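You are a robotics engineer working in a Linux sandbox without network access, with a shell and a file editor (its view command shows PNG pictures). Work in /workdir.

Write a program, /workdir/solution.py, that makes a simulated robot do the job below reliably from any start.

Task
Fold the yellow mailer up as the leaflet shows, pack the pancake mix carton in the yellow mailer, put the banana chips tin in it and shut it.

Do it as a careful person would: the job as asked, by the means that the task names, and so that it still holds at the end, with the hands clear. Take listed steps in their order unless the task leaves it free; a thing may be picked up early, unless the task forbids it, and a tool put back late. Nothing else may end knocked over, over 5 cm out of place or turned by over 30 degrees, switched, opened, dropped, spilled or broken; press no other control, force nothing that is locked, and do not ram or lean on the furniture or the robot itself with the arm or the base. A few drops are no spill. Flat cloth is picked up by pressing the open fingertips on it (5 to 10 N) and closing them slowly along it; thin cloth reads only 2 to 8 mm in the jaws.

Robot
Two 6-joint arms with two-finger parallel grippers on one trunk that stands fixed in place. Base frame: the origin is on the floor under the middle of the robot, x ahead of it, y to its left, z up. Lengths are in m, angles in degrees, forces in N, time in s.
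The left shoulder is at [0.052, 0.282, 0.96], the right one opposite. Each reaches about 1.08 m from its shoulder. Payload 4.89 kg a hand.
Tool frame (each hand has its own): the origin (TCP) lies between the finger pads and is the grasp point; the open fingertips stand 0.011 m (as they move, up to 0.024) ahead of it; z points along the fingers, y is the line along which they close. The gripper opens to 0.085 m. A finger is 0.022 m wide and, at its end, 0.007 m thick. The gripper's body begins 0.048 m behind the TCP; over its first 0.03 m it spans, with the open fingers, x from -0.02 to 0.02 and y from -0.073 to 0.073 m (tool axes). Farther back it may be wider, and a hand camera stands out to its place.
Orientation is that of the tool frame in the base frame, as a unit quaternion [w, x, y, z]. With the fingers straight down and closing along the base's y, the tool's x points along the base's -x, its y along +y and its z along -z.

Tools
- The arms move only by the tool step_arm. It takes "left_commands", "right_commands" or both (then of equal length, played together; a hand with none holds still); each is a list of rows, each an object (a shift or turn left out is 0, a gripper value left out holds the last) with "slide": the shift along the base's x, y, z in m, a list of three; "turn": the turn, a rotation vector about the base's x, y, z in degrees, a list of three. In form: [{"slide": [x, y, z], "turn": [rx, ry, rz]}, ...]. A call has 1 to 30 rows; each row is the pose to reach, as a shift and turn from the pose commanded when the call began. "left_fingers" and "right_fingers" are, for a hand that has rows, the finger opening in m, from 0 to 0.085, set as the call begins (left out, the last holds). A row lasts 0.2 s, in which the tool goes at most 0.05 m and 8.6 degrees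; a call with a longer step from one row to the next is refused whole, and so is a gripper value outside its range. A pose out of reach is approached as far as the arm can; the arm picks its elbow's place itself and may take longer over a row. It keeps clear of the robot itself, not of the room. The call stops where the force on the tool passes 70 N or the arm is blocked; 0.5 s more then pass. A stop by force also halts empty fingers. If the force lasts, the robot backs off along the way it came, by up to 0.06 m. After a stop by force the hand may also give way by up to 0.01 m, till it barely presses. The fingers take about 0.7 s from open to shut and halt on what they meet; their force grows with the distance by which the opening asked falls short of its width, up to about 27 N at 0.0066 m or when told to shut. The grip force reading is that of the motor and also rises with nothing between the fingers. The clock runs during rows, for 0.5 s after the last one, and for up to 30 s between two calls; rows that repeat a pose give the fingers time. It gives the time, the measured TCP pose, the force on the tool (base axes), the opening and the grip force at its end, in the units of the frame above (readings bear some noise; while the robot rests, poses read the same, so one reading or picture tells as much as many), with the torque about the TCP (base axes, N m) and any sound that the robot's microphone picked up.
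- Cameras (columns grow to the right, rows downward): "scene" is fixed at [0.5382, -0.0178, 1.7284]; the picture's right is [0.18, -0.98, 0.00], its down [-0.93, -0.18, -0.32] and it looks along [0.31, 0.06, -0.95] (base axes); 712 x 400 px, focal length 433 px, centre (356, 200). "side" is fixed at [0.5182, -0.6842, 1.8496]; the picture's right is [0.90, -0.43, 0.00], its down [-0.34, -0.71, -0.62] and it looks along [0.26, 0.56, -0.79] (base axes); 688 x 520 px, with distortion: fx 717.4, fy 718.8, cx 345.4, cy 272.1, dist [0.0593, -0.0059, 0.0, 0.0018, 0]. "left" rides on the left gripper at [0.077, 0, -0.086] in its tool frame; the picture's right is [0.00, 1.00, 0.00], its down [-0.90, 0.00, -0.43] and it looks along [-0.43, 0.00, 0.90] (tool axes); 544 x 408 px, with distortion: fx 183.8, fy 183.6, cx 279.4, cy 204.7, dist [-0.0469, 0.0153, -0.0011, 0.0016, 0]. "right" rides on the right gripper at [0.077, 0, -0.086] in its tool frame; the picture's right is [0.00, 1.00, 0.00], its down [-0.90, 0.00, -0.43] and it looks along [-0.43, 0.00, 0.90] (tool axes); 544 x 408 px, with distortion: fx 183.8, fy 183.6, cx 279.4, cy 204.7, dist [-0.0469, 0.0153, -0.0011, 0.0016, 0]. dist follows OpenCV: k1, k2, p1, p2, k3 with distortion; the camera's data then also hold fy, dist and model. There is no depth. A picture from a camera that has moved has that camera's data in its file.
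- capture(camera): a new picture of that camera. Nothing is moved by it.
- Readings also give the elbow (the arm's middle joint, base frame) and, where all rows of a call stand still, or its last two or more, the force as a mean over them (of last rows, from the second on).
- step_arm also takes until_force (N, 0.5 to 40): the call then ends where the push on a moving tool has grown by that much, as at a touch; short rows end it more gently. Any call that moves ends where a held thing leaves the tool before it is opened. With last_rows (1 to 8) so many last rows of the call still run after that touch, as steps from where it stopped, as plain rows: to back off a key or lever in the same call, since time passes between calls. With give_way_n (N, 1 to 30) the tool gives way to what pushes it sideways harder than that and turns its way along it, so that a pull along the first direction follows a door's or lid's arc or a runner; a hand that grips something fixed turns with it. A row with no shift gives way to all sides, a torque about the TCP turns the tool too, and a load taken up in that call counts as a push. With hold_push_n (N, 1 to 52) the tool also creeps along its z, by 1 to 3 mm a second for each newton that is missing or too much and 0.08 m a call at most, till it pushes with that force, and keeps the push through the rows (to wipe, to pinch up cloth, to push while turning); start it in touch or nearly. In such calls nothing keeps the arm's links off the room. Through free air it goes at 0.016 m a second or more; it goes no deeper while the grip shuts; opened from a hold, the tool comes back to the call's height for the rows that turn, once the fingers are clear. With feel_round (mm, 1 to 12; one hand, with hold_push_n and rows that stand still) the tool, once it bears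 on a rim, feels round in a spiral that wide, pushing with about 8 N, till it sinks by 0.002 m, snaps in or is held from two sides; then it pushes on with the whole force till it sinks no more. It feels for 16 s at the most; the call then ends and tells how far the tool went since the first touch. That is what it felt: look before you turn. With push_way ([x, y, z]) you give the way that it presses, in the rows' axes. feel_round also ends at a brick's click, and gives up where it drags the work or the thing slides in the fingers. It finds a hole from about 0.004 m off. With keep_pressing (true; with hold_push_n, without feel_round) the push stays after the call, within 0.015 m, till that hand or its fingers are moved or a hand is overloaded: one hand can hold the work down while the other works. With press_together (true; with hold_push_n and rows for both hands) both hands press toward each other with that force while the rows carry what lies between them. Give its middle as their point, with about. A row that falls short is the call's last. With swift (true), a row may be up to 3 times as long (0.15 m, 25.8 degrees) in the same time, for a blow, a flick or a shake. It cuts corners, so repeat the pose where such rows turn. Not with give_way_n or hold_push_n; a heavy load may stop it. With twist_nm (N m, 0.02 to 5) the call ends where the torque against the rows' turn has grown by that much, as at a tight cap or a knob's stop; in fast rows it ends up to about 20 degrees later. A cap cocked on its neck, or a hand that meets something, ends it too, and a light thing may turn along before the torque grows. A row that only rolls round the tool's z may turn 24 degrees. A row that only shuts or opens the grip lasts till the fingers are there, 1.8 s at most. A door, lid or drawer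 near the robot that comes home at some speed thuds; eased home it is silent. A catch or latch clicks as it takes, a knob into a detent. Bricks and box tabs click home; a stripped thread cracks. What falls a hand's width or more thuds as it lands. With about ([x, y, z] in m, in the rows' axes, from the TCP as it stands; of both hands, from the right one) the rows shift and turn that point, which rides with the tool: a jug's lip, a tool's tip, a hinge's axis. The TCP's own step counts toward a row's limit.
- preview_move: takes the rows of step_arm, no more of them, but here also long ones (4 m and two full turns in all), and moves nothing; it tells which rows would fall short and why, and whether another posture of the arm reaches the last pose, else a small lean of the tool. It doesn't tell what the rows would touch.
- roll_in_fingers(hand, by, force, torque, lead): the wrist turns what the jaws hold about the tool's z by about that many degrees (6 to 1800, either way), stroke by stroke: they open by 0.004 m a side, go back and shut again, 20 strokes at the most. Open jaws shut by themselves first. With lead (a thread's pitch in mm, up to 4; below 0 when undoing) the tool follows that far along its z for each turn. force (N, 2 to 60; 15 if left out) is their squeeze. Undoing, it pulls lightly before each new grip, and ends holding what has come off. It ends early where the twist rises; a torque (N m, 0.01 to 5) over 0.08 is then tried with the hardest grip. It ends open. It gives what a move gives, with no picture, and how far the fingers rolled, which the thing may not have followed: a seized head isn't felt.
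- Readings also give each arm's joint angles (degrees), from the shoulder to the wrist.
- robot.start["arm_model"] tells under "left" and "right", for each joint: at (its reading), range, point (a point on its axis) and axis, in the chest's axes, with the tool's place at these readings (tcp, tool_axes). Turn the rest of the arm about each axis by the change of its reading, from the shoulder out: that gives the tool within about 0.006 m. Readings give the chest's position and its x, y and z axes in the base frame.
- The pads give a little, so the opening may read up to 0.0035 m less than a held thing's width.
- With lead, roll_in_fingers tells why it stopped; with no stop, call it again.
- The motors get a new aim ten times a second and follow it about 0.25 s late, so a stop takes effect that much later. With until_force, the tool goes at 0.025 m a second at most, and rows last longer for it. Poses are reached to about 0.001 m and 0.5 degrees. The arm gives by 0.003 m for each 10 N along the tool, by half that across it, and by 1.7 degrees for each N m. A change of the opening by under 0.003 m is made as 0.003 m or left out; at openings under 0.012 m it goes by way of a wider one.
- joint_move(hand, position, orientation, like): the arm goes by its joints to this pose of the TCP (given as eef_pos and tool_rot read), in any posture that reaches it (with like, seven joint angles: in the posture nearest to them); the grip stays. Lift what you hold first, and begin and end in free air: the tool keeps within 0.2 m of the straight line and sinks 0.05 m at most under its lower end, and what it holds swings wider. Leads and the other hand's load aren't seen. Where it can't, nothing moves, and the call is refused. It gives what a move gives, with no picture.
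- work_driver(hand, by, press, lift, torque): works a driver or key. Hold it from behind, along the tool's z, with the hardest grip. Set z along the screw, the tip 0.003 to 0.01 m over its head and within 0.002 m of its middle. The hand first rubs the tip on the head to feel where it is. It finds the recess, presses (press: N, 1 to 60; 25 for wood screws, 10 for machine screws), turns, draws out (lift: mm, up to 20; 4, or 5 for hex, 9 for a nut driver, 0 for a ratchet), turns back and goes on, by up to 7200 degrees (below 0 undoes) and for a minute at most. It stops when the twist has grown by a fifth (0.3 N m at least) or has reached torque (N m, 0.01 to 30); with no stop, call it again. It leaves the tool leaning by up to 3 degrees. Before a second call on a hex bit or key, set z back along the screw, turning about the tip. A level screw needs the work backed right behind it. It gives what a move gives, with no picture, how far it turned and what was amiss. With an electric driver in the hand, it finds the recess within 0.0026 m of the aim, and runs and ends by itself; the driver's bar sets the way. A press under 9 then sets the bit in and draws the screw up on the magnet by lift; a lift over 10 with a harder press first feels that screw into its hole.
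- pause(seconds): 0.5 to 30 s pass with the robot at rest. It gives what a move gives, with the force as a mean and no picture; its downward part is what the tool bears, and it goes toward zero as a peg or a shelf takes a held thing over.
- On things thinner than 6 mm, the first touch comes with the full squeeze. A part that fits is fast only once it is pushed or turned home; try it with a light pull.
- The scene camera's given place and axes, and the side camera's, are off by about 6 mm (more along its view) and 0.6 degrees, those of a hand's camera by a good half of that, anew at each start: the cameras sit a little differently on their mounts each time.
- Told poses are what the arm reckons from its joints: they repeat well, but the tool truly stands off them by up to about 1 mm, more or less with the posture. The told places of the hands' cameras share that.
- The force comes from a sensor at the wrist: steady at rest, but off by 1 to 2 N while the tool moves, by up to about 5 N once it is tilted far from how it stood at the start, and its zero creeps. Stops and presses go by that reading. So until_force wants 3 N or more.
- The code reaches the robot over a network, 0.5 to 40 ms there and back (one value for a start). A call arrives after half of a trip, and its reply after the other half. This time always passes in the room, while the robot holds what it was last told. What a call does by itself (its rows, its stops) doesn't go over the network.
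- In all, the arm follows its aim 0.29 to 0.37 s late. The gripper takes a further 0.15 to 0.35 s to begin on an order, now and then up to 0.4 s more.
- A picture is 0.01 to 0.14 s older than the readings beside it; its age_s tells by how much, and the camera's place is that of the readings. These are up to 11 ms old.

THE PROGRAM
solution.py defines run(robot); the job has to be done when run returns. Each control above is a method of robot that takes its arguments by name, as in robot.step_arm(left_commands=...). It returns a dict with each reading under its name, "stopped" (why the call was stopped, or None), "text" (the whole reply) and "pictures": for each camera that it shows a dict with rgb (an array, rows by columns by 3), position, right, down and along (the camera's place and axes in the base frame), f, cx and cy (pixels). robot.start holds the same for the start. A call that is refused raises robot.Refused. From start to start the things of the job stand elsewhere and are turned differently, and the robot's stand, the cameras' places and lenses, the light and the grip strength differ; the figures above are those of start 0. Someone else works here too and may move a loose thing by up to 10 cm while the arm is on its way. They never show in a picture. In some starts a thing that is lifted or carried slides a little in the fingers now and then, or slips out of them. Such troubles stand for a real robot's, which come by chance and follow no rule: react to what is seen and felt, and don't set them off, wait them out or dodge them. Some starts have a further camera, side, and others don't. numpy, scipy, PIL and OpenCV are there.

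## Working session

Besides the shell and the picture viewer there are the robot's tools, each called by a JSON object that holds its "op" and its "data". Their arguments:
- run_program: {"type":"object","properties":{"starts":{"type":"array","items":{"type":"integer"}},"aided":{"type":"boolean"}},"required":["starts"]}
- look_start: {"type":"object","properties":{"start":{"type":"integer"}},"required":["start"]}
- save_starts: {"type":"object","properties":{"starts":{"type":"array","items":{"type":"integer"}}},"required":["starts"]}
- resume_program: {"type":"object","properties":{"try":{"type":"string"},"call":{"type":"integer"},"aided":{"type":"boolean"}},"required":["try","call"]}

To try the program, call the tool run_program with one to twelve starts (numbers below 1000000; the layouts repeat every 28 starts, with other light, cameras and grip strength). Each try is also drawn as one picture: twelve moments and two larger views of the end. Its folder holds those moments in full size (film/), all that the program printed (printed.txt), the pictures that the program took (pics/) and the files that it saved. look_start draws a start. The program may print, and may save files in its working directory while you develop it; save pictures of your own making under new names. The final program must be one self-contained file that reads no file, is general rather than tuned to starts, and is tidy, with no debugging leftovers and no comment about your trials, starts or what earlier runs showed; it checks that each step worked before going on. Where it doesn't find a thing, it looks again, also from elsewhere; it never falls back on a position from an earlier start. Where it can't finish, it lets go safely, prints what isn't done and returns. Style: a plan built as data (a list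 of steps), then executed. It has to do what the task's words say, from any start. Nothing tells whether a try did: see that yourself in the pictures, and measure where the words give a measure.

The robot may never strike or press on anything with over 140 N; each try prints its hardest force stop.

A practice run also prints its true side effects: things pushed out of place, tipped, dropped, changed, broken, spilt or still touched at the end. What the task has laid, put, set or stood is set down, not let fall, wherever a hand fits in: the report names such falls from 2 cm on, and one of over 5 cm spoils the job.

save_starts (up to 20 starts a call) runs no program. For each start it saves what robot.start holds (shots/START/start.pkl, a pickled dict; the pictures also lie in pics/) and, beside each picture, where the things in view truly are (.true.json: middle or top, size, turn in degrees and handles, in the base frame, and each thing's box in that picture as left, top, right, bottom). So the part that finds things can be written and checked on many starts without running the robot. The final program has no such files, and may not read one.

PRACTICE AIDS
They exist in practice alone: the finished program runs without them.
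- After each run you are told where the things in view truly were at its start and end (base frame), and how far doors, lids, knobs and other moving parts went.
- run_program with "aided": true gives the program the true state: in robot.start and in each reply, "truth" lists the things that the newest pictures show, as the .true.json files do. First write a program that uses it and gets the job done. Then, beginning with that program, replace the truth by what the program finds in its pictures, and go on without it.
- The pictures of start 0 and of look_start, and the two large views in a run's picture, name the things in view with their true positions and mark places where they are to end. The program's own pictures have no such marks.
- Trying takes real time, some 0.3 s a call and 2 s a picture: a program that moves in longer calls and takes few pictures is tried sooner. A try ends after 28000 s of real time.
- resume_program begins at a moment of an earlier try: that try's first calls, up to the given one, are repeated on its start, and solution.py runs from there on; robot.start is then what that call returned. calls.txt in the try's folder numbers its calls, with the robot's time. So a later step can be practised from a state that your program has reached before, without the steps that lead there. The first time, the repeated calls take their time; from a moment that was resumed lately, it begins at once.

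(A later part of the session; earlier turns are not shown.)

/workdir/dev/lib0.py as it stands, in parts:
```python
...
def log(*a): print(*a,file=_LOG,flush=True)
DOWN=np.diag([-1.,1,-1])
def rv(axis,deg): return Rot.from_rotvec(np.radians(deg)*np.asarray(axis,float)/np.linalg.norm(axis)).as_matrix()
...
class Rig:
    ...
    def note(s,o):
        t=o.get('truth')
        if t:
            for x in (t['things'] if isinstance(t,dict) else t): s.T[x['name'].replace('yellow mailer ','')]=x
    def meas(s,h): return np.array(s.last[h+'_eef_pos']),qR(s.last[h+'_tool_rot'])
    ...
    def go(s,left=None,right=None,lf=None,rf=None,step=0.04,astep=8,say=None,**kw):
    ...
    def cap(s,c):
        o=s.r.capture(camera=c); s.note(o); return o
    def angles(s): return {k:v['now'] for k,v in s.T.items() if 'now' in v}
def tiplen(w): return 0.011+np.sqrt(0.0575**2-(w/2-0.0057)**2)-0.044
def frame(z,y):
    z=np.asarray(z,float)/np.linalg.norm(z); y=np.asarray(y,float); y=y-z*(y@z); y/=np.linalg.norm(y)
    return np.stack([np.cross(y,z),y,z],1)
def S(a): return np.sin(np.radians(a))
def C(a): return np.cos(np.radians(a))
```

View /workdir/m.png

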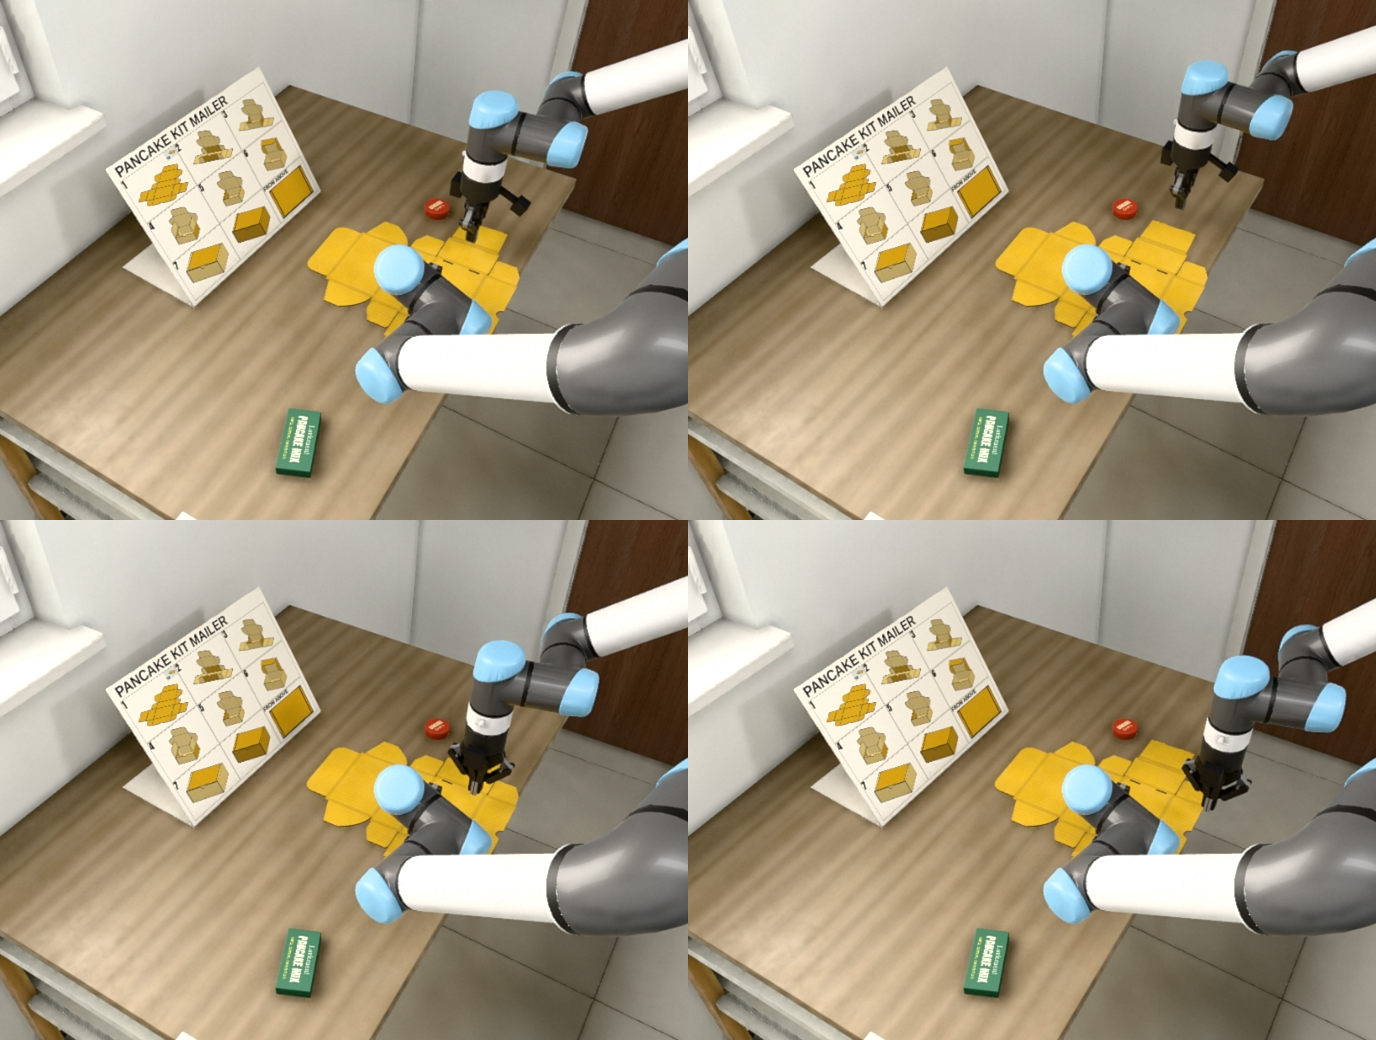

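```bash
cd /workdir; cat > dev/e3.py <<'E'
def run(robot):
    g=Rig(robot); t0=time.time()
    pl=np.array([0.75,0.22,0.74]); pr=np.array([0.72,-0.38,0.74])
    g.go(left=(pl+[0,0,0.12],DOWN),right=(pr+[0,0,0.12],DOWN),lf=0,rf=0)
    def pose(p,R,z,w=0): return (p+[0,0,z]-R[:,2]*tiplen(w),R)
    for t in (0,10,20,35,50,60):
        Rl=rv(X,-t)@DOWN; Rr=rv(X,t)@rv(Z,90)@DOWN
        g.go(left=pose(pl,Rl,0.02),right=pose(pr,Rr,0.02))
        zl=0.005*S(t)-0.0025; zr=0.009*S(t)-0.0025
        o=g.go(left=[pose(pl,Rl,zl)]*4,right=[pose(pr,Rr,zr)]*4,step=0.006)
        for h in('left','right'):
            p,R=g.meas(h); log('TILT',h,t,round((p+R[:,2]*tiplen(0))[2]*1000-740,2),o[h+'_mean force'],o[h+'_gripper_width'])
        g.go(left=pose(pl,Rl,0.02),right=pose(pr,Rr,0.02))
    m=g.T['yellow mailer']; c=np.array(m['centre']); c[2]=0.74; B=rv(Z,m['yaw'])
    def P(u,v,z,R,off=(0,0,tiplen(0))):
        R=B@R; return (c+B@np.array([u,v,z])/1000-R@np.array(off),R)
    def ang(*k): log('      ANG',{n:a for n,a in g.angles().items() if abs(a)>0.5}, g.T['yellow mailer']['centre'],g.T['yellow mailer']['yaw'],g.T['yellow mailer']['tilt'])
    RL=frame([S(35),0,-C(35)],[-1,0,0]); RR=frame([0,S(35),-C(35)],[0,-1,0])
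    g.go(left=(pl+[0,0,0.1],DOWN),right=(pr+[0,0,0.1],DOWN))
    g.go(left=P(-50,20,60,RL),right=P(50,-140,60,RR))
    g.go(left=P(-50,20,15,RL),right=P(50,-140,-12,RR))
    g.go(left=P(-50,20,-1,RL),right=P(50,-116,-12,RR),step=0.004)
    for u,z in((-116,-4),(-112,6),(-106,18),(-96,30),(-80,38),(-63,40),(-50,40),(-40,35)):
        g.go(right=[P(50,u,z,RR)]*3,say=(u,z)); ang()
    g.cap('side')
    g.go(right=[P(50,-130,45,RR)]*3); ang(); g.cap('side'); ang()
    o=robot.pause(seconds=3); g.note(o); ang()
    log(time.time()-t0)
E
cat dev/lib0.py dev/e3.py > solution.py
```

```text
(no output)
```

{"op": "run_program", "data": {"starts": [20], "aided": true}}

```text
start 20: the program ran to its end; ended at 54 s after 35 calls; force stops 0; side effects: kit box is still touched; picture: runs/006_start20/film.png
truly, at the start (base frame, m): yellow mailer middle [0.753, -0.071, 0.741], turned -88.0 degrees; pancake mix carton middle [0.81, 0.355, 0.75], turned 113.0 degrees; yellow mailer inside top [0.757, -0.071, 0.743], turned -88.0 degrees; banana chips tin middle [0.873, -0.283, 0.749], turned -109.0 degrees; yellow mailer right inner wall middle [0.759, -0.26, 0.741], turned to 0.0 degrees (shut 90.0, open 0.0); yellow mailer right front ear middle [0.672, -0.182, 0.741], turned to -0.0 degrees (shut 90.0, open 0.0); yellow mailer right wall top middle [0.758, -0.226, 0.741], turned to 0.0 degrees (shut 90.0, open 0.0); yellow mailer right outer wall middle [0.757, -0.191, 0.741], turned to -0.0 degrees (shut 90.0, open 0.0); yellow mailer front wall middle [0.668, -0.074, 0.741], turned to -0.0 degrees (shut 90.0, open 0.0); yellow mailer right back ear middle [0.841, -0.177, 0.741], turned to 0.0 degrees (shut 90.0, open 0.0); yellow mailer left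 inner wall middle [0.747, 0.118, 0.741], turned to 0.0 degrees (shut 90.0, open 0.0); yellow mailer left front ear middle [0.666, 0.035, 0.741], turned to -0.0 degrees (shut 90.0, open 0.0); yellow mailer left wall top middle [0.748, 0.084, 0.741], turned to 0.0 degrees (shut 90.0, open 0.0); yellow mailer left outer wall middle [0.749, 0.049, 0.741], turned to -0.0 degrees (shut 90.0, open 0.0); yellow mailer back wall middle [0.839, -0.068, 0.741], turned to -0.0 degrees (shut 90.0, open 0.0); yellow mailer right lid wing middle [0.926, -0.166, 0.741], turned to 0.0 degrees (shut 90.0, open 0.0)
truly, at the end (base frame, m): yellow mailer middle [0.76, -0.071, 0.741], turned -85.0 degrees; pancake mix carton middle [0.81, 0.355, 0.75], turned 113.0 degrees; yellow mailer inside top [0.764, -0.07, 0.743], turned -85.0 degrees; banana chips tin middle [0.873, -0.283, 0.749], turned -109.0 degrees; yellow mailer left outer wall middle [0.749, 0.049, 0.742], turned to 0.3 degrees (shut 90.0, open 0.0); yellow mailer left back ear middle [0.834, 0.045, 0.742], turned to 0.0 degrees (shut 90.0, open 0.0); yellow mailer left wall top middle [0.746, 0.083, 0.742], turned to -0.0 degrees (shut 90.0, open 0.0); yellow mailer back wall middle [0.846, -0.063, 0.742], turned to 0.0 degrees (shut 90.0, open 0.0); yellow mailer front wall middle [0.676, -0.079, 0.743], turned to 2.4 degrees (shut 90.0, open 0.0); yellow mailer left front ear middle [0.667, 0.03, 0.743], turned to -0.0 degrees (shut 90.0, open 0.0); yellow mailer right front ear middle [0.687, -0.187, 0.743], turned to -0.0 degrees (shut 90.0, open 0.0); yellow mailer left inner wall middle [0.743, 0.118, 0.742], turned to -0.0 degrees (shut 90.0, open 0.0); yellow mailer left lid wing middle [0.92, 0.045, 0.742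], turned to 0.0 degrees (shut 90.0, open 0.0); yellow mailer lid middle [0.929, -0.055, 0.742], turned to -0.0 degrees (shut 90.0, open 0.0); yellow mailer right outer wall middle [0.772, -0.19, 0.742], turned to 0.0 degrees (shut 90.0, open 0.0); yellow mailer right back ear middle [0.854, -0.171, 0.742], turned to 0.0 degrees (shut 90.0, open 0.0)
truly, parts that move: yellow mailer right inner wall turns from 90 (shut) to 0 (open) degrees: 0 at the start, 0 to 0 on the way, -0 at the end; yellow mailer right front ear turns from 90 (shut) to 0 (open) degrees: -0 at the start, -0 to -0 on the way, -0 at the end; yellow mailer right wall top turns from 90 (shut) to 0 (open) degrees: 0 at the start, 0 to 0 on the way, -0 at the end; yellow mailer right outer wall turns from 90 (shut) to 0 (open) degrees: -0 at the start, -0 to -0 on the way, 0 at the end; yellow mailer front wall turns from 90 (shut) to 0 (open) degrees: -0 at the start, -0 to 12.1 on the way, 2.4 at the end; yellow mailer right back ear turns from 90 (shut) to 0 (open) degrees: 0 at the start, 0 to 0 on the way, 0 at the end; yellow mailer left inner wall turns from 90 (shut) to 0 (open) degrees: 0 at the start, 0 to 0 on the way, -0 at the end; yellow mailer left front ear turns from 90 (shut) to 0 (open) degrees: -0 at the start, -0 to -0 on the way, -0 at the end
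```

```bash
cd /workdir; D=$(ls -d runs/* | tail -1); grep -E "TILT|ANG|^\(|STOP|SHORT|SOUND" $D/log.txt | cut -c1-200; tail -1 $D/log.txt
```

```text
TILT left 0 -0.22 [0.08, 0.98, 4.38] 0.0
TILT right 0 -0.12 [-1.61, 0.52, 5.47] 0.0
TILT left 10 0.45 [0.42, 0.15, 3.91] 0.0
TILT right 10 1.54 [-3.47, 0.78, 6.55] 0.0
TILT left 20 1.17 [-0.27, -0.18, 4.79] 0.0
TILT right 20 3.34 [-2.17, 0.31, 7.04] 0.0
TILT left 35 2.4 [0.05, -0.05, 3.12] 0.0
TILT right 35 5.96 [-3.14, 0.55, 10.48] 0.0
TILT left 50 4.25 [-0.26, -0.67, 5.54] 0.0
TILT right 50 8.27 [-2.47, 1.39, 11.36] 0.0
TILT left 60 6.77 [-2.08, -2.67, 14.44] 0.0
TILT right 60 11.89 [-1.52, 9.44, 23.85] 0.0
(-116, -4) right t 39.4 err [-1.1 -0.8 -1.1] F [-1.58, -0.87, -0.73] w 0.0
      ANG {'front wall': 6.0} [0.756, -0.071, 0.742] -87.0 0
(-112, 6) right t 40.6 err [-2.2 -1.6 -1.4] F [-4.8, -2.55, -1.56] w 0.0
      ANG {'front wall': 12.1, 'back wall': 1.0} [0.758, -0.07, 0.742] -87.0 1
(-106, 18) right t 41.9 err [ 0.5 -0.   0.4] F [0.12, 0.09, 0.42] w 0.0
      ANG {'front wall': 2.4} [0.761, -0.071, 0.741] -85.0 0
(-96, 30) right t 43.2 err [-0.1 -0.3  0.5] F [1.03, 0.67, 0.85] w 0.0
      ANG {'front wall': 2.4} [0.761, -0.071, 0.741] -85.0 0
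(-80, 38) right t 44.5 err [-0.  -0.8 -0.2] F [1.18, 0.93, 1.01] w 0.0
      ANG {'front wall': 2.4} [0.761, -0.071, 0.741] -85.0 0
(-63, 40) right t 45.7 err [-0.1  0.1  0.6] F [1.32, 1.08, 1.0] w 0.0
      ANG {'front wall': 2.4} [0.761, -0.071, 0.741] -85.0 0
(-50, 40) right t 47.0 err [-0.2 -0.2 -0.1] F [1.0, 0.94, 0.97] w 0.0
      ANG {'front wall': 2.4} [0.761, -0.071, 0.741] -85.0 0
(-40, 35) right t 48.2 err [-0.1 -0.3 -0.1] F [1.29, 0.97, 0.89] w 0.0
      ANG {'front wall': 2.4} [0.761, -0.071, 0.741] -85.0 0
      ANG {'front wall': 2.4} [0.76, -0.071, 0.741] -85.0 0
      ANG {'front wall': 2.4} [0.76, -0.071, 0.741] -85.0 0
      ANG {'front wall': 2.4} [0.76, -0.071, 0.741] -85.0 0
87.814781665802
```

```bash
cd /workdir; cat >> dev/lib0.py <<'E'
class Box:
    def __init__(s,g): s.g=g; s.upd()
    def upd(s):
        m=s.g.T['yellow mailer']; s.c=np.array(m['centre']); s.c[2]=0.74; s.B=rv(Z,m['yaw'])
    def P(s,p,R,off=(0,0,0),w=0):
        "tool point off (mm, from the middle of the tips) at box place p (mm)"
        R=s.B@R; return (s.c+s.B@np.array(p)/1000-R@(np.array(off)/1000+[0,0,tiplen(w)]),R)
    def ang(s,tag=''):
        g=s.g; m=g.T['yellow mailer']; F=lambda h: np.round(s.B.T@np.array(g.last.get(h+'_mean force',g.last[h+'_wrist_force'])),1)
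        log('  ANG',tag,{''.join(w[0] for w in n.split()) if ' ' in n else n:a for n,a in g.angles().items() if abs(a)>0.5},np.round(s.B.T@(m['centre']-s.c)*1000),m['yaw'],m['tilt'],'FL',F('left'),'FR',F('right'))
E
cat > dev/e4.py <<'E'
def run(robot):
    g=Rig(robot); t0=time.time(); b=Box(g); P=b.P
    RL=frame([S(30),0,-C(30)],[-1,0,0])
    RA=frame([-S(10),0,-C(10)],[-1,0,0]); RB=frame([0,0,-1],[0,-1,0]); RC=frame([0,0,-1],[-1,0,0])
    g.go(left=P((-25,0,60),RL),right=P((235,0,60),RC),lf=0,rf=0.05)
    g.go(left=P((-25,0,12),RL)); g.go(left=P((-25,0,-3),RL),step=0.004); b.ang('hold')
    for name,R,off,w in(('A',RA,(0,-25,0),0.05),('C',RC,(0,6,0),0),('B',RB,(11*np.sign(-RB[0,0]),0,0),0)):
        g.go(right=P((228,0,20),R,off,w),rf=w)
        z=-0.3+(0.7 if name=='A' else 0)
        g.go(right=[P((226,0,z),R,off,w)]*3,step=0.006); b.ang(name+' down')
        g.go(right=[P((220,0,z),R,off,w)]*3,step=0.002); b.ang(name+' 220')
        g.go(right=[P((218,0,z),R,off,w)]*3,step=0.002); b.ang(name+' 218')
        for dz in(3,8):
            g.go(right=[P((218,0,z+dz),R,off,w)]*3,step=0.002); b.ang(name+' up %d'%dz)
        g.go(right=[P((228,0,8),R,off,w),P((228,0,25),R,off,w)]); b.ang('off')
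    e=35; R=frame([0,C(e),-S(e)],[-1,0,0])
    if R[2,0]<0: R=R@np.diag([-1,-1,1])
    R=R@np.diag([-1,-1,1]); sx=-1
    def arc(th,d):
        n=np.array([0,-S(th),-C(th)]); a=np.array([0,-C(th),S(th)]); h=np.array([30,-54,1.4])
        if th<e: return P(h+a*62.5+n*1.4,R,(11*sx,0,-d))
        return P(h+a*(62.5-d)+n*1.4,R,(11*sx,0,0))
    e=45; R=frame([0,C(e),-S(e)],[-1,0,0]); log(R)
    g.go(right=[P((200,-150,60),RC),P((30,-140,40),R),P((30,-135,-25),R),arc(-6,18)])
    for th in(5,10,20,30,45):
        g.go(right=[arc(th,18-th/9)]*3,step=0.005); b.ang(th)
    for th in(60,75,90):
        g.go(right=[arc(th-7,13)]+[arc(th,13)]*3,step=0.005); b.ang(th)
    for th in(85,80,75,70,60,90,100,110):
        g.go(right=[arc(th,13)]*3,step=0.005); b.ang(th)
    g.go(right=[arc(90,13),arc(70,13)]); b.ang('off'); g.cap('side')
    o=robot.pause(seconds=5); g.note(o); b.ang()
    log('ANG',time.time()-t0)
E
cat dev/lib0.py dev/e4.py > solution.py
```

```text
(no output)
```

{"op": "run_program", "data": {"starts": [20], "aided": true}}

```text
start 20: the program ran to its end; ended at 76 s after 44 calls; force stops 0; side effects: kit box is still touched; kit box front is still touched; picture: runs/007_start20/film.png
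truly, at the start (base frame, m): yellow mailer middle [0.753, -0.071, 0.741], turned -88.0 degrees; pancake mix carton middle [0.81, 0.355, 0.75], turned 113.0 degrees; yellow mailer inside top [0.757, -0.071, 0.743], turned -88.0 degrees; banana chips tin middle [0.873, -0.283, 0.749], turned -109.0 degrees; yellow mailer right inner wall middle [0.759, -0.26, 0.741], turned to 0.0 degrees (shut 90.0, open 0.0); yellow mailer right front ear middle [0.672, -0.182, 0.741], turned to -0.0 degrees (shut 90.0, open 0.0); yellow mailer right wall top middle [0.758, -0.226, 0.741], turned to 0.0 degrees (shut 90.0, open 0.0); yellow mailer right outer wall middle [0.757, -0.191, 0.741], turned to -0.0 degrees (shut 90.0, open 0.0); yellow mailer front wall middle [0.668, -0.074, 0.741], turned to -0.0 degrees (shut 90.0, open 0.0); yellow mailer right back ear middle [0.841, -0.177, 0.741], turned to 0.0 degrees (shut 90.0, open 0.0); yellow mailer left inner wall middle [0.747, 0.118, 0.741], turned to 0.0 degrees (shut 90.0, open 0.0); yellow mailer left front ear middle [0.666, 0.035, 0.741], turned to -0.0 degrees (shut 90.0, open 0.0); yellow mailer left wall top middle [0.748, 0.084, 0.741], turned to 0.0 degrees (shut 90.0, open 0.0); yellow mailer left outer wall middle [0.749, 0.049, 0.741], turned to -0.0 degrees (shut 90.0, open 0.0); yellow mailer back wall middle [0.839, -0.068, 0.741], turned to -0.0 degrees (shut 90.0, open 0.0); yellow mailer right lid wing middle [0.926, -0.166, 0.741], turned to 0.0 degrees (shut 90.0, open 0.0)
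truly, at the end (base frame, m): yellow mailer middle [0.755, -0.071, 0.741], turned -87.0 degrees; pancake mix carton middle [0.81, 0.355, 0.75], turned 113.0 degrees; yellow mailer inside top [0.759, -0.071, 0.743], turned -87.0 degrees; banana chips tin middle [0.873, -0.283, 0.749], turned -109.0 degrees; yellow mailer front wall middle [0.688, -0.074, 0.77], turned to 65.8 degrees (shut 90.0, open 0.0); yellow mailer left outer wall middle [0.749, 0.049, 0.742], turned to 0.0 degrees (shut 90.0, open 0.0); yellow mailer right front ear middle [0.694, -0.183, 0.769], turned to 0.0 degrees (shut 90.0, open 0.0); yellow mailer back wall middle [0.841, -0.067, 0.741], turned to 0.0 degrees (shut 90.0, open 0.0); yellow mailer left front ear middle [0.684, 0.034, 0.769], turned to 0.0 degrees (shut 90.0, open 0.0); yellow mailer left back ear middle [0.834, 0.041, 0.742], turned to 0.0 degrees (shut 90.0, open 0.0); yellow mailer left wall top middle [0.748, 0.083, 0.742], turned to -0.0 degrees (shut 90.0, open 0.0); yellow mailer right outer wall middle [0.761, -0.191, 0.742], turned to 0.2 degrees (shut 90.0, open 0.0); yellow mailer left inner wall middle [0.746, 0.118, 0.742], turned to -0.0 degrees (shut 90.0, open 0.0); yellow mailer right back ear middle [0.844, -0.176, 0.742], turned to 0.0 degrees (shut 90.0, open 0.0); yellow mailer right wall top middle [0.763, -0.226, 0.742], turned to 1.1 degrees (shut 90.0, open 0.0); yellow mailer lid middle [0.924, -0.063, 0.741], turned to -0.0 degrees (shut 90.0, open 0.0)
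truly, parts that move: yellow mailer right inner wall turns from 90 (shut) to 0 (open) degrees: 0 at the start, 0 to 1.5 on the way, 1.2 at the end; yellow mailer right front ear turns from 90 (shut) to 0 (open) degrees: -0 at the start, -0 to -0 on the way, 0 at the end; yellow mailer right wall top turns from 90 (shut) to 0 (open) degrees: 0 at the start, 0 to 1.9 on the way, 1.1 at the end; yellow mailer right outer wall turns from 90 (shut) to 0 (open) degrees: -0 at the start, -0 to 3.4 on the way, 0.2 at the end; yellow mailer front wall turns from 90 (shut) to 0 (open) degrees: -0 at the start, -0 to 105.2 on the way, 65.8 at the end; yellow mailer right back ear turns from 90 (shut) to 0 (open) degrees: 0 at the start, 0 to 0 on the way, 0 at the end; yellow mailer left inner wall turns from 90 (shut) to 0 (open) degrees: 0 at the start, 0 to 0 on the way, -0 at the end; yellow mailer left front ear turns from 90 (shut) to 0 (open) degrees: -0 at the start, -0 to -0 on the way, 0 at the end
```

```bash
cd /workdir; D=$(ls -d runs/* | tail -1); grep -E "TILT|ANG|^\(|STOP|SHORT|SOUND" $D/log.txt | cut -c1-200
```

```text
  ANG hold {} [0. 0. 1.] -88.0 0 FL [-1.8 -3.5 11.5] FR [-0.2  0.3  0.2]
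  ANG A down {} [0. 0. 1.] -88.0 0 FL [-1.9 -3.4 11.5] FR [-0.2 -0.4  1.5]
  ANG A 220 {} [0. 0. 1.] -88.0 0 FL [-1.8 -3.3 11.5] FR [ 0.3 -0.4  1.2]
  ANG A 218 {} [0. 0. 1.] -88.0 0 FL [-1.9 -3.4 11.5] FR [ 1.3 -0.6  0.4]
  ANG A up 3 {'row': 1.0} [0. 0. 1.] -88.0 0 FL [-1.9 -2.9 11.4] FR [ 0.6 -0.4  0.2]
  ANG A up 8 {'row': 0.8} [0. 0. 1.] -88.0 0 FL [-1.9 -2.8 11.4] FR [-0.1 -0.5  0.1]
  ANG off {'row': 0.8} [0. 0. 1.] -88.0 0 FL [-1.9 -2.6 11.3] FR [ 0.1 -0.7 -0.1]
  ANG C down {'row': 0.8} [0. 0. 1.] -88.0 0 FL [-1.8 -2.7 11.4] FR [-0.1 -0.1  0.2]
  ANG C 220 {'row': 0.8} [0. 0. 1.] -88.0 0 FL [-1.7 -2.7 11.4] FR [0.3 0.1 0.3]
  ANG C 218 {'row': 0.8} [0. 0. 1.] -88.0 0 FL [-1.9 -2.7 11.5] FR [2.6 1.4 0.1]
  ANG C up 3 {'row': 1.7} [0. 0. 1.] -88.0 0 FL [-1.8 -2.6 11.4] FR [ 2.7  0.4 -0.1]
  ANG C up 8 {'riw': 1.3, 'rwt': 1.5, 'row': 2.9} [0. 0. 1.] -88.0 0 FL [-1.8 -2.5 11.4] FR [ 2.6  0.4 -0.1]
  ANG off {'riw': 1.3, 'rwt': 1.2} [0. 0. 1.] -88.0 0 FL [-2.1 -2.7 11.4] FR [0.  0.2 0. ]
  ANG B down {'riw': 1.3, 'rwt': 1.2} [0. 0. 1.] -88.0 0 FL [-1.6 -2.3 11.3] FR [-0.2  0.1  0.5]
  ANG B 220 {'riw': 1.3, 'rwt': 1.2} [0. 0. 1.] -88.0 0 FL [-1.5 -2.2 11.2] FR [0.2 0.2 0.4]
  ANG B 218 {'riw': 1.3, 'rwt': 1.2} [0. 0. 1.] -88.0 0 FL [-1.7 -2.2 11.2] FR [2.6 0.4 0.3]
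  ANG B up 3 {'riw': 1.3, 'rwt': 1.2, 'row': 1.7} [0. 1. 1.] -88.0 0 FL [-1.9 -2.  11.2] FR [ 2.8  0.8 -0. ]
  ANG B up 8 {'riw': 1.5, 'rwt': 1.9, 'row': 3.4} [0. 1. 1.] -88.0 0 FL [-1.9 -1.9 11.2] FR [2.7 0.7 0.1]
  ANG off {'riw': 1.2, 'rwt': 1.1} [0. 1. 1.] -88.0 0 FL [-1.8 -1.6 10.8] FR [-0.4  0.2 -0.5]
  ANG 5 {'riw': 1.2, 'rwt': 1.1, 'fw': 3.8} [0. 1. 1.] -88.0 0 FL [-1.7 -1.7 11.2] FR [-1.1  1.2 -0.5]
  ANG 10 {'riw': 1.2, 'rwt': 1.1, 'fw': 8.1} [0. 1. 1.] -88.0 0 FL [-1.5 -1.4 11.1] FR [-0.7  0.  -1.3]
  ANG 20 {'riw': 1.2, 'rwt': 1.1, 'fw': 17.8} [0. 1. 2.] -88.0 0 FL [-1.  -0.8 11. ] FR [-0.6  0.2 -3.2]
  ANG 30 {'riw': 1.2, 'rwt': 1.1, 'fw': 28.2} [0. 1. 2.] -88.0 0 FL [-0.5 -0.3 10.9] FR [-0.9  0.4 -2.9]
  ANG 45 {'riw': 1.2, 'rwt': 1.1, 'fw': 43.0} [0. 1. 2.] -88.0 0 FL [-0.5 -0.  10.9] FR [-1.1  0.2 -2.9]
  ANG 60 {'riw': 1.2, 'rwt': 1.1, 'fw': 56.5} [0. 2. 1.] -87.0 0 FL [ 0.3  1.4 10.7] FR [ 0.  -1.3 -2.2]
  ANG 75 {'riw': 1.2, 'rwt': 1.1, 'fw': 70.4} [0. 2. 1.] -87.0 0 FL [ 0.7  1.9 10.5] FR [-2.  -2.7 -0.3]
  ANG 90 {'riw': 1.2, 'rwt': 1.1, 'fw': 85.4} [0. 2. 1.] -87.0 0 FL [ 0.7  2.  10.4] FR [-2.1 -2.2  1. ]
  ANG 85 {'riw': 1.2, 'rwt': 1.1, 'fw': 80.2} [0. 2. 1.] -87.0 0 FL [ 0.6  2.  10.4] FR [-0.4 -0.8  1.2]
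  ANG 80 {'riw': 1.2, 'rwt': 1.1, 'fw': 75.3} [0. 2. 1.] -87.0 0 FL [ 0.6  2.  10.4] FR [-0.4 -0.7  1.2]
  ANG 75 {'riw': 1.2, 'rwt': 1.1, 'fw': 71.1} [0. 2. 1.] -87.0 0 FL [ 0.6  1.9 10.6] FR [-0.6 -0.   0. ]
  ANG 70 {'riw': 1.2, 'rwt': 1.1, 'fw': 65.9} [0. 2. 1.] -87.0 0 FL [ 0.6  2.  10.5] FR [-0.8  0.1  0.8]
  ANG 60 {'riw': 1.2, 'rwt': 1.1, 'fw': 56.5} [0. 2. 1.] -87.0 0 FL [ 0.6  1.9 10.5] FR [-1.4  0.6  0.9]
  ANG 90 {'riw': 1.2, 'rwt': 1.1, 'fw': 84.6} [0. 2. 1.] -87.0 0 FL [ 0.7  1.9 10.4] FR [-1.9 -1.9 -0.3]
  ANG 100 {'riw': 1.2, 'rwt': 1.1, 'fw': 94.3} [0. 2. 1.] -87.0 0 FL [ 0.6  2.  10.5] FR [-1.  -1.8  0.8]
  ANG 110 {'riw': 1.2, 'rwt': 1.1, 'fw': 105.2} [0. 2. 1.] -87.0 0 FL [ 0.5  2.  10.4] FR [-0.5 -2.1  1.7]
  ANG off {'riw': 1.2, 'rwt': 1.1, 'fw': 66.0} [0. 2. 1.] -87.0 0 FL [ 0.7  2.  10.4] FR [-0.9  1.4  0.4]
  ANG  {'riw': 1.2, 'rwt': 1.1, 'fw': 65.8} [0. 2. 1.] -87.0 0 FL [ 0.7  2.  10.4] FR [-0.9  1.4  0.4]
ANG 182.52728533744812
```

```bash
cd /workdir; cat > dev/e5.py <<'E'
def run(robot):
    g=Rig(robot); t0=time.time(); b=Box(g); P=b.P
    RL=frame([S(45),0,-C(45)],[-1,0,0])
    e=45; R=frame([0,C(e),-S(e)],[-1,0,0]); sx=-1
    def arc(th,d,R=R):
        n=np.array([0,-S(th),-C(th)]); a=np.array([0,-C(th),S(th)]); h=np.array([30,-54,1.4])
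        if th<e: return P(h+a*62.5+n*1.4,R,(11*sx,0,-d))
        return P(h+a*(62.5-d)+n*1.4,R,(11*sx,0,0))
    g.cmd['left']=(g.cmd['left'][0]-[0,0,0.0035],g.cmd['left'][1])
    g.go(right=[arc(45,13),arc(30,13)]); b.ang(30)
    g.go(right=[arc(15,13),arc(0,13)]); b.ang(0)
    o=robot.pause(seconds=3); g.note(o); b.ang()
    g.go(left=[P((-25,0,20),RL),P((-25,35,20),RL)]); g.go(left=P((-25,35,-3),RL),step=0.006); b.ang('hold')
    g.go(right=[arc(t,13) for t in(15,30,45,60,75,90,105,120,135)],step=0.01); b.ang(135)
    g.go(right=[arc(t,13) for t in(120,105,90,75,60,45,30,15,0)],step=0.02); b.ang('off')
    R2=frame([0,0,-1],[-1,0,0])
    def arc2(th):
        n=np.array([0,-S(th),-C(th)]); a=np.array([0,-C(th),S(th)]); h=np.array([30,-54,1.4])
        return P(h+a*49.5+n*1.4,R2,(-11,0,0))
    g.go(right=[arc(t,13) for t in(15,30,45,60,75,90,105)]+[arc2(t) for t in (120,135,150,160)],step=0.01); b.ang(160)
    g.go(right=[arc2(t) for t in (170,170,170)],step=0.01); b.ang(170); g.cap('side')
    g.go(right=[arc2(t) for t in (160,150,135,120)]+[arc(t,13) for t in(105,90,75,60,45,30,15,0)],step=0.02); b.ang('off')
    o=robot.pause(seconds=3); g.note(o); b.ang()
    g.go(right=[arc(t,13) for t in(15,30,45,60,75,90,105)]+[arc2(t) for t in (120,135,150,160,170)],step=0.015); b.ang(170)
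    o=robot.pause(seconds=8); g.note(o); b.ang()
    g.go(right=[arc2(t) for t in (160,150,135,120)]+[arc(t,13) for t in(105,90,75,60,45,30,15,0)],step=0.02); b.ang('off')
    log('ANG',time.time()-t0)
E
cat dev/lib0.py dev/e5.py > solution.py; tail -3 runs/007_start20/calls.txt
```

```text
42 70.3 s step_arm
43 70.3 s capture
44 75.9 s pause
```

{"op": "resume_program", "data": {"try": "runs/007_start20", "call": 44, "aided": true}}

```text
start 20: the program ran to its end; ended at 123 s after 15 calls; force stops 0; side effects: kit box is still touched; picture: runs/008_start20/film.png
truly, at the start (base frame, m): yellow mailer middle [0.753, -0.071, 0.741], turned -88.0 degrees; pancake mix carton middle [0.81, 0.355, 0.75], turned 113.0 degrees; yellow mailer inside top [0.757, -0.071, 0.743], turned -88.0 degrees; banana chips tin middle [0.873, -0.283, 0.749], turned -109.0 degrees; yellow mailer right inner wall middle [0.759, -0.26, 0.741], turned to 0.0 degrees (shut 90.0, open 0.0); yellow mailer right front ear middle [0.672, -0.182, 0.741], turned to -0.0 degrees (shut 90.0, open 0.0); yellow mailer right wall top middle [0.758, -0.226, 0.741], turned to 0.0 degrees (shut 90.0, open 0.0); yellow mailer right outer wall middle [0.757, -0.191, 0.741], turned to -0.0 degrees (shut 90.0, open 0.0); yellow mailer front wall middle [0.668, -0.074, 0.741], turned to -0.0 degrees (shut 90.0, open 0.0); yellow mailer right back ear middle [0.841, -0.177, 0.741], turned to 0.0 degrees (shut 90.0, open 0.0); yellow mailer left inner wall middle [0.747, 0.118, 0.741], turned to 0.0 degrees (shut 90.0, open 0.0); yellow mailer left front ear middle [0.666, 0.035, 0.741], turned to -0.0 degrees (shut 90.0, open 0.0); yellow mailer left wall top middle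 [0.748, 0.084, 0.741], turned to 0.0 degrees (shut 90.0, open 0.0); yellow mailer left outer wall middle [0.749, 0.049, 0.741], turned to -0.0 degrees (shut 90.0, open 0.0); yellow mailer back wall middle [0.839, -0.068, 0.741], turned to -0.0 degrees (shut 90.0, open 0.0); yellow mailer right lid wing middle [0.926, -0.166, 0.741], turned to 0.0 degrees (shut 90.0, open 0.0)
truly, at the end (base frame, m): yellow mailer middle [0.757, -0.072, 0.741], turned -86.0 degrees; pancake mix carton middle [0.81, 0.355, 0.75], turned 113.0 degrees; yellow mailer inside top [0.761, -0.072, 0.743], turned -86.0 degrees; banana chips tin middle [0.873, -0.283, 0.749], turned -109.0 degrees; yellow mailer back wall middle [0.842, -0.067, 0.742], turned to 0.0 degrees (shut 90.0, open 0.0); yellow mailer left back ear middle [0.834, 0.042, 0.742], turned to 0.0 degrees (shut 90.0, open 0.0); yellow mailer left outer wall middle [0.749, 0.048, 0.742], turned to 0.3 degrees (shut 90.0, open 0.0); yellow mailer front wall middle [0.706, -0.075, 0.773], turned to 95.7 degrees (shut 90.0, open 0.0); yellow mailer right front ear middle [0.696, -0.178, 0.773], turned to -43.5 degrees (shut 90.0, open 0.0); yellow mailer left front ear middle [0.683, 0.026, 0.773], turned to -43.5 degrees (shut 90.0, open 0.0); yellow mailer left wall top middle [0.747, 0.083, 0.742], turned to -0.0 degrees (shut 90.0, open 0.0); yellow mailer lid middle [0.926, -0.061, 0.742], turned to -0.0 degrees (shut 90.0, open 0.0); yellow mailer left lid wing middle [0.92, 0.039, 0.742], turned to 0.0 degrees (shut 90.0, open 0.0); yellow mailer left inner wall middle [0.745, 0.117, 0.742], turned to -0.0 degrees (shut 90.0, open 0.0); yellow mailer right back ear middle [0.847, -0.175, 0.742], turned to 0.1 degrees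 (shut 90.0, open 0.0); yellow mailer right outer wall middle [0.764, -0.192, 0.742], turned to 0.3 degrees (shut 90.0, open 0.0)
truly, parts that move: yellow mailer right inner wall turns from 90 (shut) to 0 (open) degrees: 0 at the start, 0 to 1.5 on the way, 1.2 at the end; yellow mailer right front ear turns from 90 (shut) to 0 (open) degrees: -0 at the start, -76.8 to -0 on the way, -43.5 at the end; yellow mailer right wall top turns from 90 (shut) to 0 (open) degrees: 0 at the start, 0 to 1.9 on the way, 1 at the end; yellow mailer right outer wall turns from 90 (shut) to 0 (open) degrees: -0 at the start, -0 to 3.4 on the way, 0.3 at the end; yellow mailer front wall turns from 90 (shut) to 0 (open) degrees: -0 at the start, -0 to 160.6 on the way, 95.7 at the end; yellow mailer right back ear turns from 90 (shut) to 0 (open) degrees: 0 at the start, 0 to 0.1 on the way, 0.1 at the end; yellow mailer left inner wall turns from 90 (shut) to 0 (open) degrees: 0 at the start, 0 to 0 on the way, -0 at the end; yellow mailer left front ear turns from 90 (shut) to 0 (open) degrees: -0 at the start, -76.8 to -0 on the way, -43.5 at the end
```

```bash
cd /workdir; D=$(ls -d runs/* | tail -1); grep -E "TILT|ANG|^\(|STOP|SHORT|SOUND" $D/log.txt | cut -c1-200
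```

```text
  ANG 30 {'fw': 53.5, 'rwt': 1.1} [0. 0. 1.] -87.0 0 FL [ 0.6  2.  10.8] FR [-1.1  2.   1.4]
  ANG 0 {'fw': 53.5, 'rwt': 1.1} [0. 0. 1.] -87.0 0 FL [-0.4  0.5 11.5] FR [-1.2  1.6  1.5]
  ANG  {'fw': 53.5, 'rwt': 1.1} [0. 0. 1.] -87.0 0 FL [-0.4  0.5 11.5] FR [-1.2  1.6  1.5]
  ANG hold {'fw': 53.4, 'rwt': 1.1} [-0. -1.  1.] -87.0 0 FL [-2.6 -7.2 23. ] FR [-0.9  1.6  1.3]
  ANG 135 {'fw': 133.4, 'rwt': 1.1} [ 1. -0.  1.] -87.0 0 FL [-1.8 -4.  23.1] FR [-1.7 -1.4  2. ]
  ANG off {'fw': 66.4, 'rwt': 1.1} [ 1. -0.  1.] -87.0 0 FL [-1.3 -4.6 23.4] FR [-0.7  1.6  1.4]
  ANG 160 {'fw': 147.2, 'rfe': -26.0, 'lfe': -26.0, 'rwt': 1.0} [1. 2. 1.] -86.0 0 FL [-1.  -0.3 20.9] FR [  1.6 -10.4  17.8]
  ANG 170 {'fw': 160.0, 'rfe': -73.6, 'lfe': -73.6, 'rwt': 1.0} [1. 2. 1.] -86.0 0 FL [-1.3 -0.4 21. ] FR [ 1.  -6.7 17.8]
  ANG off {'fw': 82.7, 'rfe': -34.7, 'lfe': -34.7, 'rwt': 1.0} [1. 2. 1.] -86.0 0 FL [-1.7 -2.7 23.2] FR [-1.1  1.4  1.5]
  ANG  {'fw': 82.7, 'rfe': -34.7, 'lfe': -34.7, 'rwt': 1.0} [1. 2. 1.] -86.0 0 FL [-1.7 -2.7 23.2] FR [-1.1  1.4  1.5]
  ANG 170 {'fw': 160.4, 'rfe': -74.9, 'lfe': -74.9, 'rwt': 1.0} [1. 2. 1.] -86.0 0 FL [-1.2  0.1 20.7] FR [ 1.4 -7.1 15.1]
  ANG  {'fw': 160.6, 'rfe': -76.8, 'lfe': -76.8, 'rwt': 1.0} [1. 2. 1.] -86.0 0 FL [-1.2  0.1 20.7] FR [ 1.4 -7.1 15.1]
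  ANG off {'fw': 95.7, 'rfe': -43.5, 'lfe': -43.5, 'rwt': 1.0} [1. 2. 1.] -86.0 0 FL [-1.3 -1.7 22.5] FR [-0.9  1.6  1.2]
ANG 102.91287994384766
```

```bash
cd /workdir; cat > dev/e6.py <<'E'
def run(robot):
    g=Rig(robot); t0=time.time(); b=Box(g); P=b.P
    RL=frame([S(35),0,-C(35)],[-1,0,0])
    e=45; R=frame([0,C(e),-S(e)],[-1,0,0]); sx=-1
    def arc(th,d=13,R=R):
        n=np.array([0,-S(th),-C(th)]); a=np.array([0,-C(th),S(th)]); h=np.array([30,-54,1.4])
        if th<e: return P(h+a*62.5+n*1.4,R,(11*sx,0,-d-(e-th)/9))
        return P(h+a*(62.5-d)+n*1.4,R,(11*sx,0,0))
    g.go(left=P((-25,20,60),RL),right=[P((30,-160,60),R),P((30,-135,-25),R),arc(-6)],lf=0,rf=0)
    g.go(left=P((-25,20,12),RL)); g.go(left=P((-25,20,-3),RL),step=0.004); b.ang('hold')
    up=[arc(t) for t in range(0,131,10)]
    for hold in(0,3,7,15,30,30):
        g.go(right=up,step=0.015 if hold else 0.012); b.ang('up t=%s'%g.last['time_s'])
        if hold: o=robot.pause(seconds=hold); g.note(o); g.last=o; b.ang('held t=%s'%o['time_s'])
        up=[arc(t) for t in range(50,131,20)]
        g.go(right=up[::-1],step=0.03); b.ang('off t=%s'%g.last['time_s'])
    o=robot.pause(seconds=15); g.note(o); b.ang()
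    log('ANG',time.time()-t0)
E
cat dev/lib0.py dev/e6.py > solution.py
```

```text
(no output)
```

{"op": "run_program", "data": {"starts": [20,29], "aided": true}}

```text
start 20: the program ran to its end; ended at 135 s after 21 calls; force stops 0; side effects: kit box is still touched; picture: runs/009_start20/film.png
truly, at the start (base frame, m): yellow mailer middle [0.753, -0.071, 0.741], turned -88.0 degrees; pancake mix carton middle [0.81, 0.355, 0.75], turned 113.0 degrees; yellow mailer inside top [0.757, -0.071, 0.743], turned -88.0 degrees; banana chips tin middle [0.873, -0.283, 0.749], turned -109.0 degrees; yellow mailer right inner wall middle [0.759, -0.26, 0.741], turned to 0.0 degrees (shut 90.0, open 0.0); yellow mailer right front ear middle [0.672, -0.182, 0.741], turned to -0.0 degrees (shut 90.0, open 0.0); yellow mailer right wall top middle [0.758, -0.226, 0.741], turned to 0.0 degrees (shut 90.0, open 0.0); yellow mailer right outer wall middle [0.757, -0.191, 0.741], turned to -0.0 degrees (shut 90.0, open 0.0); yellow mailer front wall middle [0.668, -0.074, 0.741], turned to -0.0 degrees (shut 90.0, open 0.0); yellow mailer right back ear middle [0.841, -0.177, 0.741], turned to 0.0 degrees (shut 90.0, open 0.0); yellow mailer left inner wall middle [0.747, 0.118, 0.741], turned to 0.0 degrees (shut 90.0, open 0.0); yellow mailer left front ear middle [0.666, 0.035, 0.741], turned to -0.0 degrees (shut 90.0, open 0.0); yellow mailer left wall top middle [0.748, 0.084, 0.741], turned to 0.0 degrees (shut 90.0, open 0.0); yellow mailer left outer wall middle [0.749, 0.049, 0.741], turned to -0.0 degrees (shut 90.0, open 0.0); yellow mailer back wall middle [0.839, -0.068, 0.741], turned to -0.0 degrees (shut 90.0, open 0.0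); yellow mailer right lid wing middle [0.926, -0.166, 0.741], turned to 0.0 degrees (shut 90.0, open 0.0)
truly, at the end (base frame, m): yellow mailer middle [0.755, -0.071, 0.741], turned -87.0 degrees; pancake mix carton middle [0.81, 0.355, 0.75], turned 113.0 degrees; yellow mailer inside top [0.759, -0.071, 0.743], turned -87.0 degrees; banana chips tin middle [0.873, -0.283, 0.749], turned -109.0 degrees; yellow mailer front wall middle [0.693, -0.074, 0.772], turned to 75.0 degrees (shut 90.0, open 0.0); yellow mailer back wall middle [0.84, -0.068, 0.742], turned to 0.0 degrees (shut 90.0, open 0.0); yellow mailer left outer wall middle [0.749, 0.048, 0.742], turned to 0.1 degrees (shut 90.0, open 0.0); yellow mailer left back ear middle [0.834, 0.041, 0.742], turned to 0.0 degrees (shut 90.0, open 0.0); yellow mailer right front ear middle [0.698, -0.183, 0.771], turned to 0.0 degrees (shut 90.0, open 0.0); yellow mailer left front ear middle [0.688, 0.034, 0.771], turned to 0.0 degrees (shut 90.0, open 0.0); yellow mailer left wall top middle [0.748, 0.083, 0.742], turned to -0.0 degrees (shut 90.0, open 0.0); yellow mailer left inner wall middle [0.746, 0.118, 0.742], turned to -0.0 degrees (shut 90.0, open 0.0); yellow mailer right outer wall middle [0.76, -0.191, 0.742], turned to 0.1 degrees (shut 90.0, open 0.0); yellow mailer lid middle [0.924, -0.064, 0.742], turned to -0.0 degrees (shut 90.0, open 0.0); yellow mailer right back ear middle [0.844, -0.176, 0.742], turned to 0.0 degrees (shut 90.0, open 0.0); yellow mailer left lid wing middle [0.92, 0.036, 0.742], turned to 0.0 degrees (shut 90.0, open 0.0)
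truly, parts that move: yellow mailer right inner wall turns from 90 (shut) to 0 (open) degrees: 0 at the start, 0 to 0 on the way, 0 at the end; yellow mailer right front ear turns from 90 (shut) to 0 (open) degrees: -0 at the start, -0 to -0 on the way, 0 at the end; yellow mailer right wall top turns from 90 (shut) to 0 (open) degrees: 0 at the start, 0 to 0 on the way, -0 at the end; yellow mailer right outer wall turns from 90 (shut) to 0 (open) degrees: -0 at the start, -0 to 0.1 on the way, 0.1 at the end; yellow mailer front wall turns from 90 (shut) to 0 (open) degrees: -0 at the start, -0 to 126.8 on the way, 75 at the end; yellow mailer right back ear turns from 90 (shut) to 0 (open) degrees: 0 at the start, 0 to 0 on the way, 0 at the end; yellow mailer left inner wall turns from 90 (shut) to 0 (open) degrees: 0 at the start, 0 to 0 on the way, -0 at the end; yellow mailer left front ear turns from 90 (shut) to 0 (open) degrees: -0 at the start, -0 to -0 on the way, 0 at the end

start 29: the program ran to its end; ended at 136 s after 21 calls; force stops 0; side effects: kit box is still touched; picture: runs/009_start29/film.png
truly, at the start (base frame, m): yellow mailer middle [0.694, -0.023, 0.741], turned -95.0 degrees; pancake mix carton middle [0.813, 0.389, 0.75], turned 162.0 degrees; yellow mailer inside top [0.698, -0.024, 0.743], turned -95.0 degrees; banana chips tin middle [0.814, -0.264, 0.749], turned -77.0 degrees; yellow mailer right inner wall middle [0.678, -0.212, 0.741], turned to 0.0 degrees (shut 90.0, open 0.0); yellow mailer left front ear middle [0.619, 0.092, 0.741], turned to -0.0 degrees (shut 90.0, open 0.0); yellow mailer left inner wall middle [0.71, 0.165, 0.741], turned to 0.0 degrees (shut 90.0, open 0.0); yellow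 mailer right wall top middle [0.681, -0.178, 0.741], turned to 0.0 degrees (shut 90.0, open 0.0); yellow mailer left wall top middle [0.707, 0.131, 0.741], turned to 0.0 degrees (shut 90.0, open 0.0); yellow mailer right outer wall middle [0.684, -0.143, 0.741], turned to -0.0 degrees (shut 90.0, open 0.0); yellow mailer right front ear middle [0.601, -0.125, 0.741], turned to -0.0 degrees (shut 90.0, open 0.0); yellow mailer left outer wall middle [0.704, 0.096, 0.741], turned to -0.0 degrees (shut 90.0, open 0.0); yellow mailer right back ear middle [0.769, -0.139, 0.741], turned to 0.0 degrees (shut 90.0, open 0.0); yellow mailer front wall middle [0.609, -0.016, 0.741], turned to -0.0 degrees (shut 90.0, open 0.0); yellow mailer left back ear middle [0.787, 0.078, 0.741], turned to 0.0 degrees (shut 90.0, open 0.0); yellow mailer right lid wing middle [0.855, -0.137, 0.741], turned to 0.0 degrees (shut 90.0, open 0.0)
truly, at the end (base frame, m): yellow mailer middle [0.696, -0.024, 0.741], turned -94.0 degrees; pancake mix carton middle [0.813, 0.389, 0.75], turned 162.0 degrees; yellow mailer inside top [0.7, -0.024, 0.743], turned -94.0 degrees; banana chips tin middle [0.814, -0.264, 0.749], turned -77.0 degrees; yellow mailer front wall middle [0.634, -0.019, 0.772], turned to 75.1 degrees (shut 90.0, open 0.0); yellow mailer back wall middle [0.781, -0.03, 0.741], turned to 0.0 degrees (shut 90.0, open 0.0); yellow mailer left outer wall middle [0.705, 0.096, 0.742], turned to 0.3 degrees (shut 90.0, open 0.0); yellow mailer right front ear middle [0.626, -0.127, 0.771], turned to 0.0 degrees (shut 90.0, open 0.0); yellow mailer left back ear middle [0.788, 0.079, 0.742], turned to 0.0 degrees (shut 90.0, open 0.0); yellow mailer left front ear middle [0.642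, 0.09, 0.771], turned to 0.0 degrees (shut 90.0, open 0.0); yellow mailer left wall top middle [0.707, 0.131, 0.742], turned to -0.0 degrees (shut 90.0, open 0.0); yellow mailer left inner wall middle [0.71, 0.165, 0.742], turned to -0.0 degrees (shut 90.0, open 0.0); yellow mailer right outer wall middle [0.687, -0.143, 0.742], turned to 0.1 degrees (shut 90.0, open 0.0); yellow mailer lid middle [0.865, -0.036, 0.741], turned to -0.0 degrees (shut 90.0, open 0.0); yellow mailer right back ear middle [0.771, -0.138, 0.742], turned to 0.0 degrees (shut 90.0, open 0.0); yellow mailer left lid wing middle [0.873, 0.064, 0.741], turned to 0.0 degrees (shut 90.0, open 0.0)
truly, parts that move: yellow mailer right inner wall turns from 90 (shut) to 0 (open) degrees: 0 at the start, 0 to 0 on the way, 0 at the end; yellow mailer left front ear turns from 90 (shut) to 0 (open) degrees: -0 at the start, -0 to -0 on the way, 0 at the end; yellow mailer left inner wall turns from 90 (shut) to 0 (open) degrees: 0 at the start, 0 to 0 on the way, -0 at the end; yellow mailer right wall top turns from 90 (shut) to 0 (open) degrees: 0 at the start, 0 to 0 on the way, -0 at the end; yellow mailer left wall top turns from 90 (shut) to 0 (open) degrees: 0 at the start, 0 to 0 on the way, -0 at the end; yellow mailer right outer wall turns from 90 (shut) to 0 (open) degrees: -0 at the start, -0 to 0.1 on the way, 0.1 at the end; yellow mailer right front ear turns from 90 (shut) to 0 (open) degrees: -0 at the start, -0 to -0 on the way, 0 at the end; yellow mailer left outer wall turns from 90 (shut) to 0 (open) degrees: -0 at the start, -0 to 0.3 on the way, 0.3 at the end
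```

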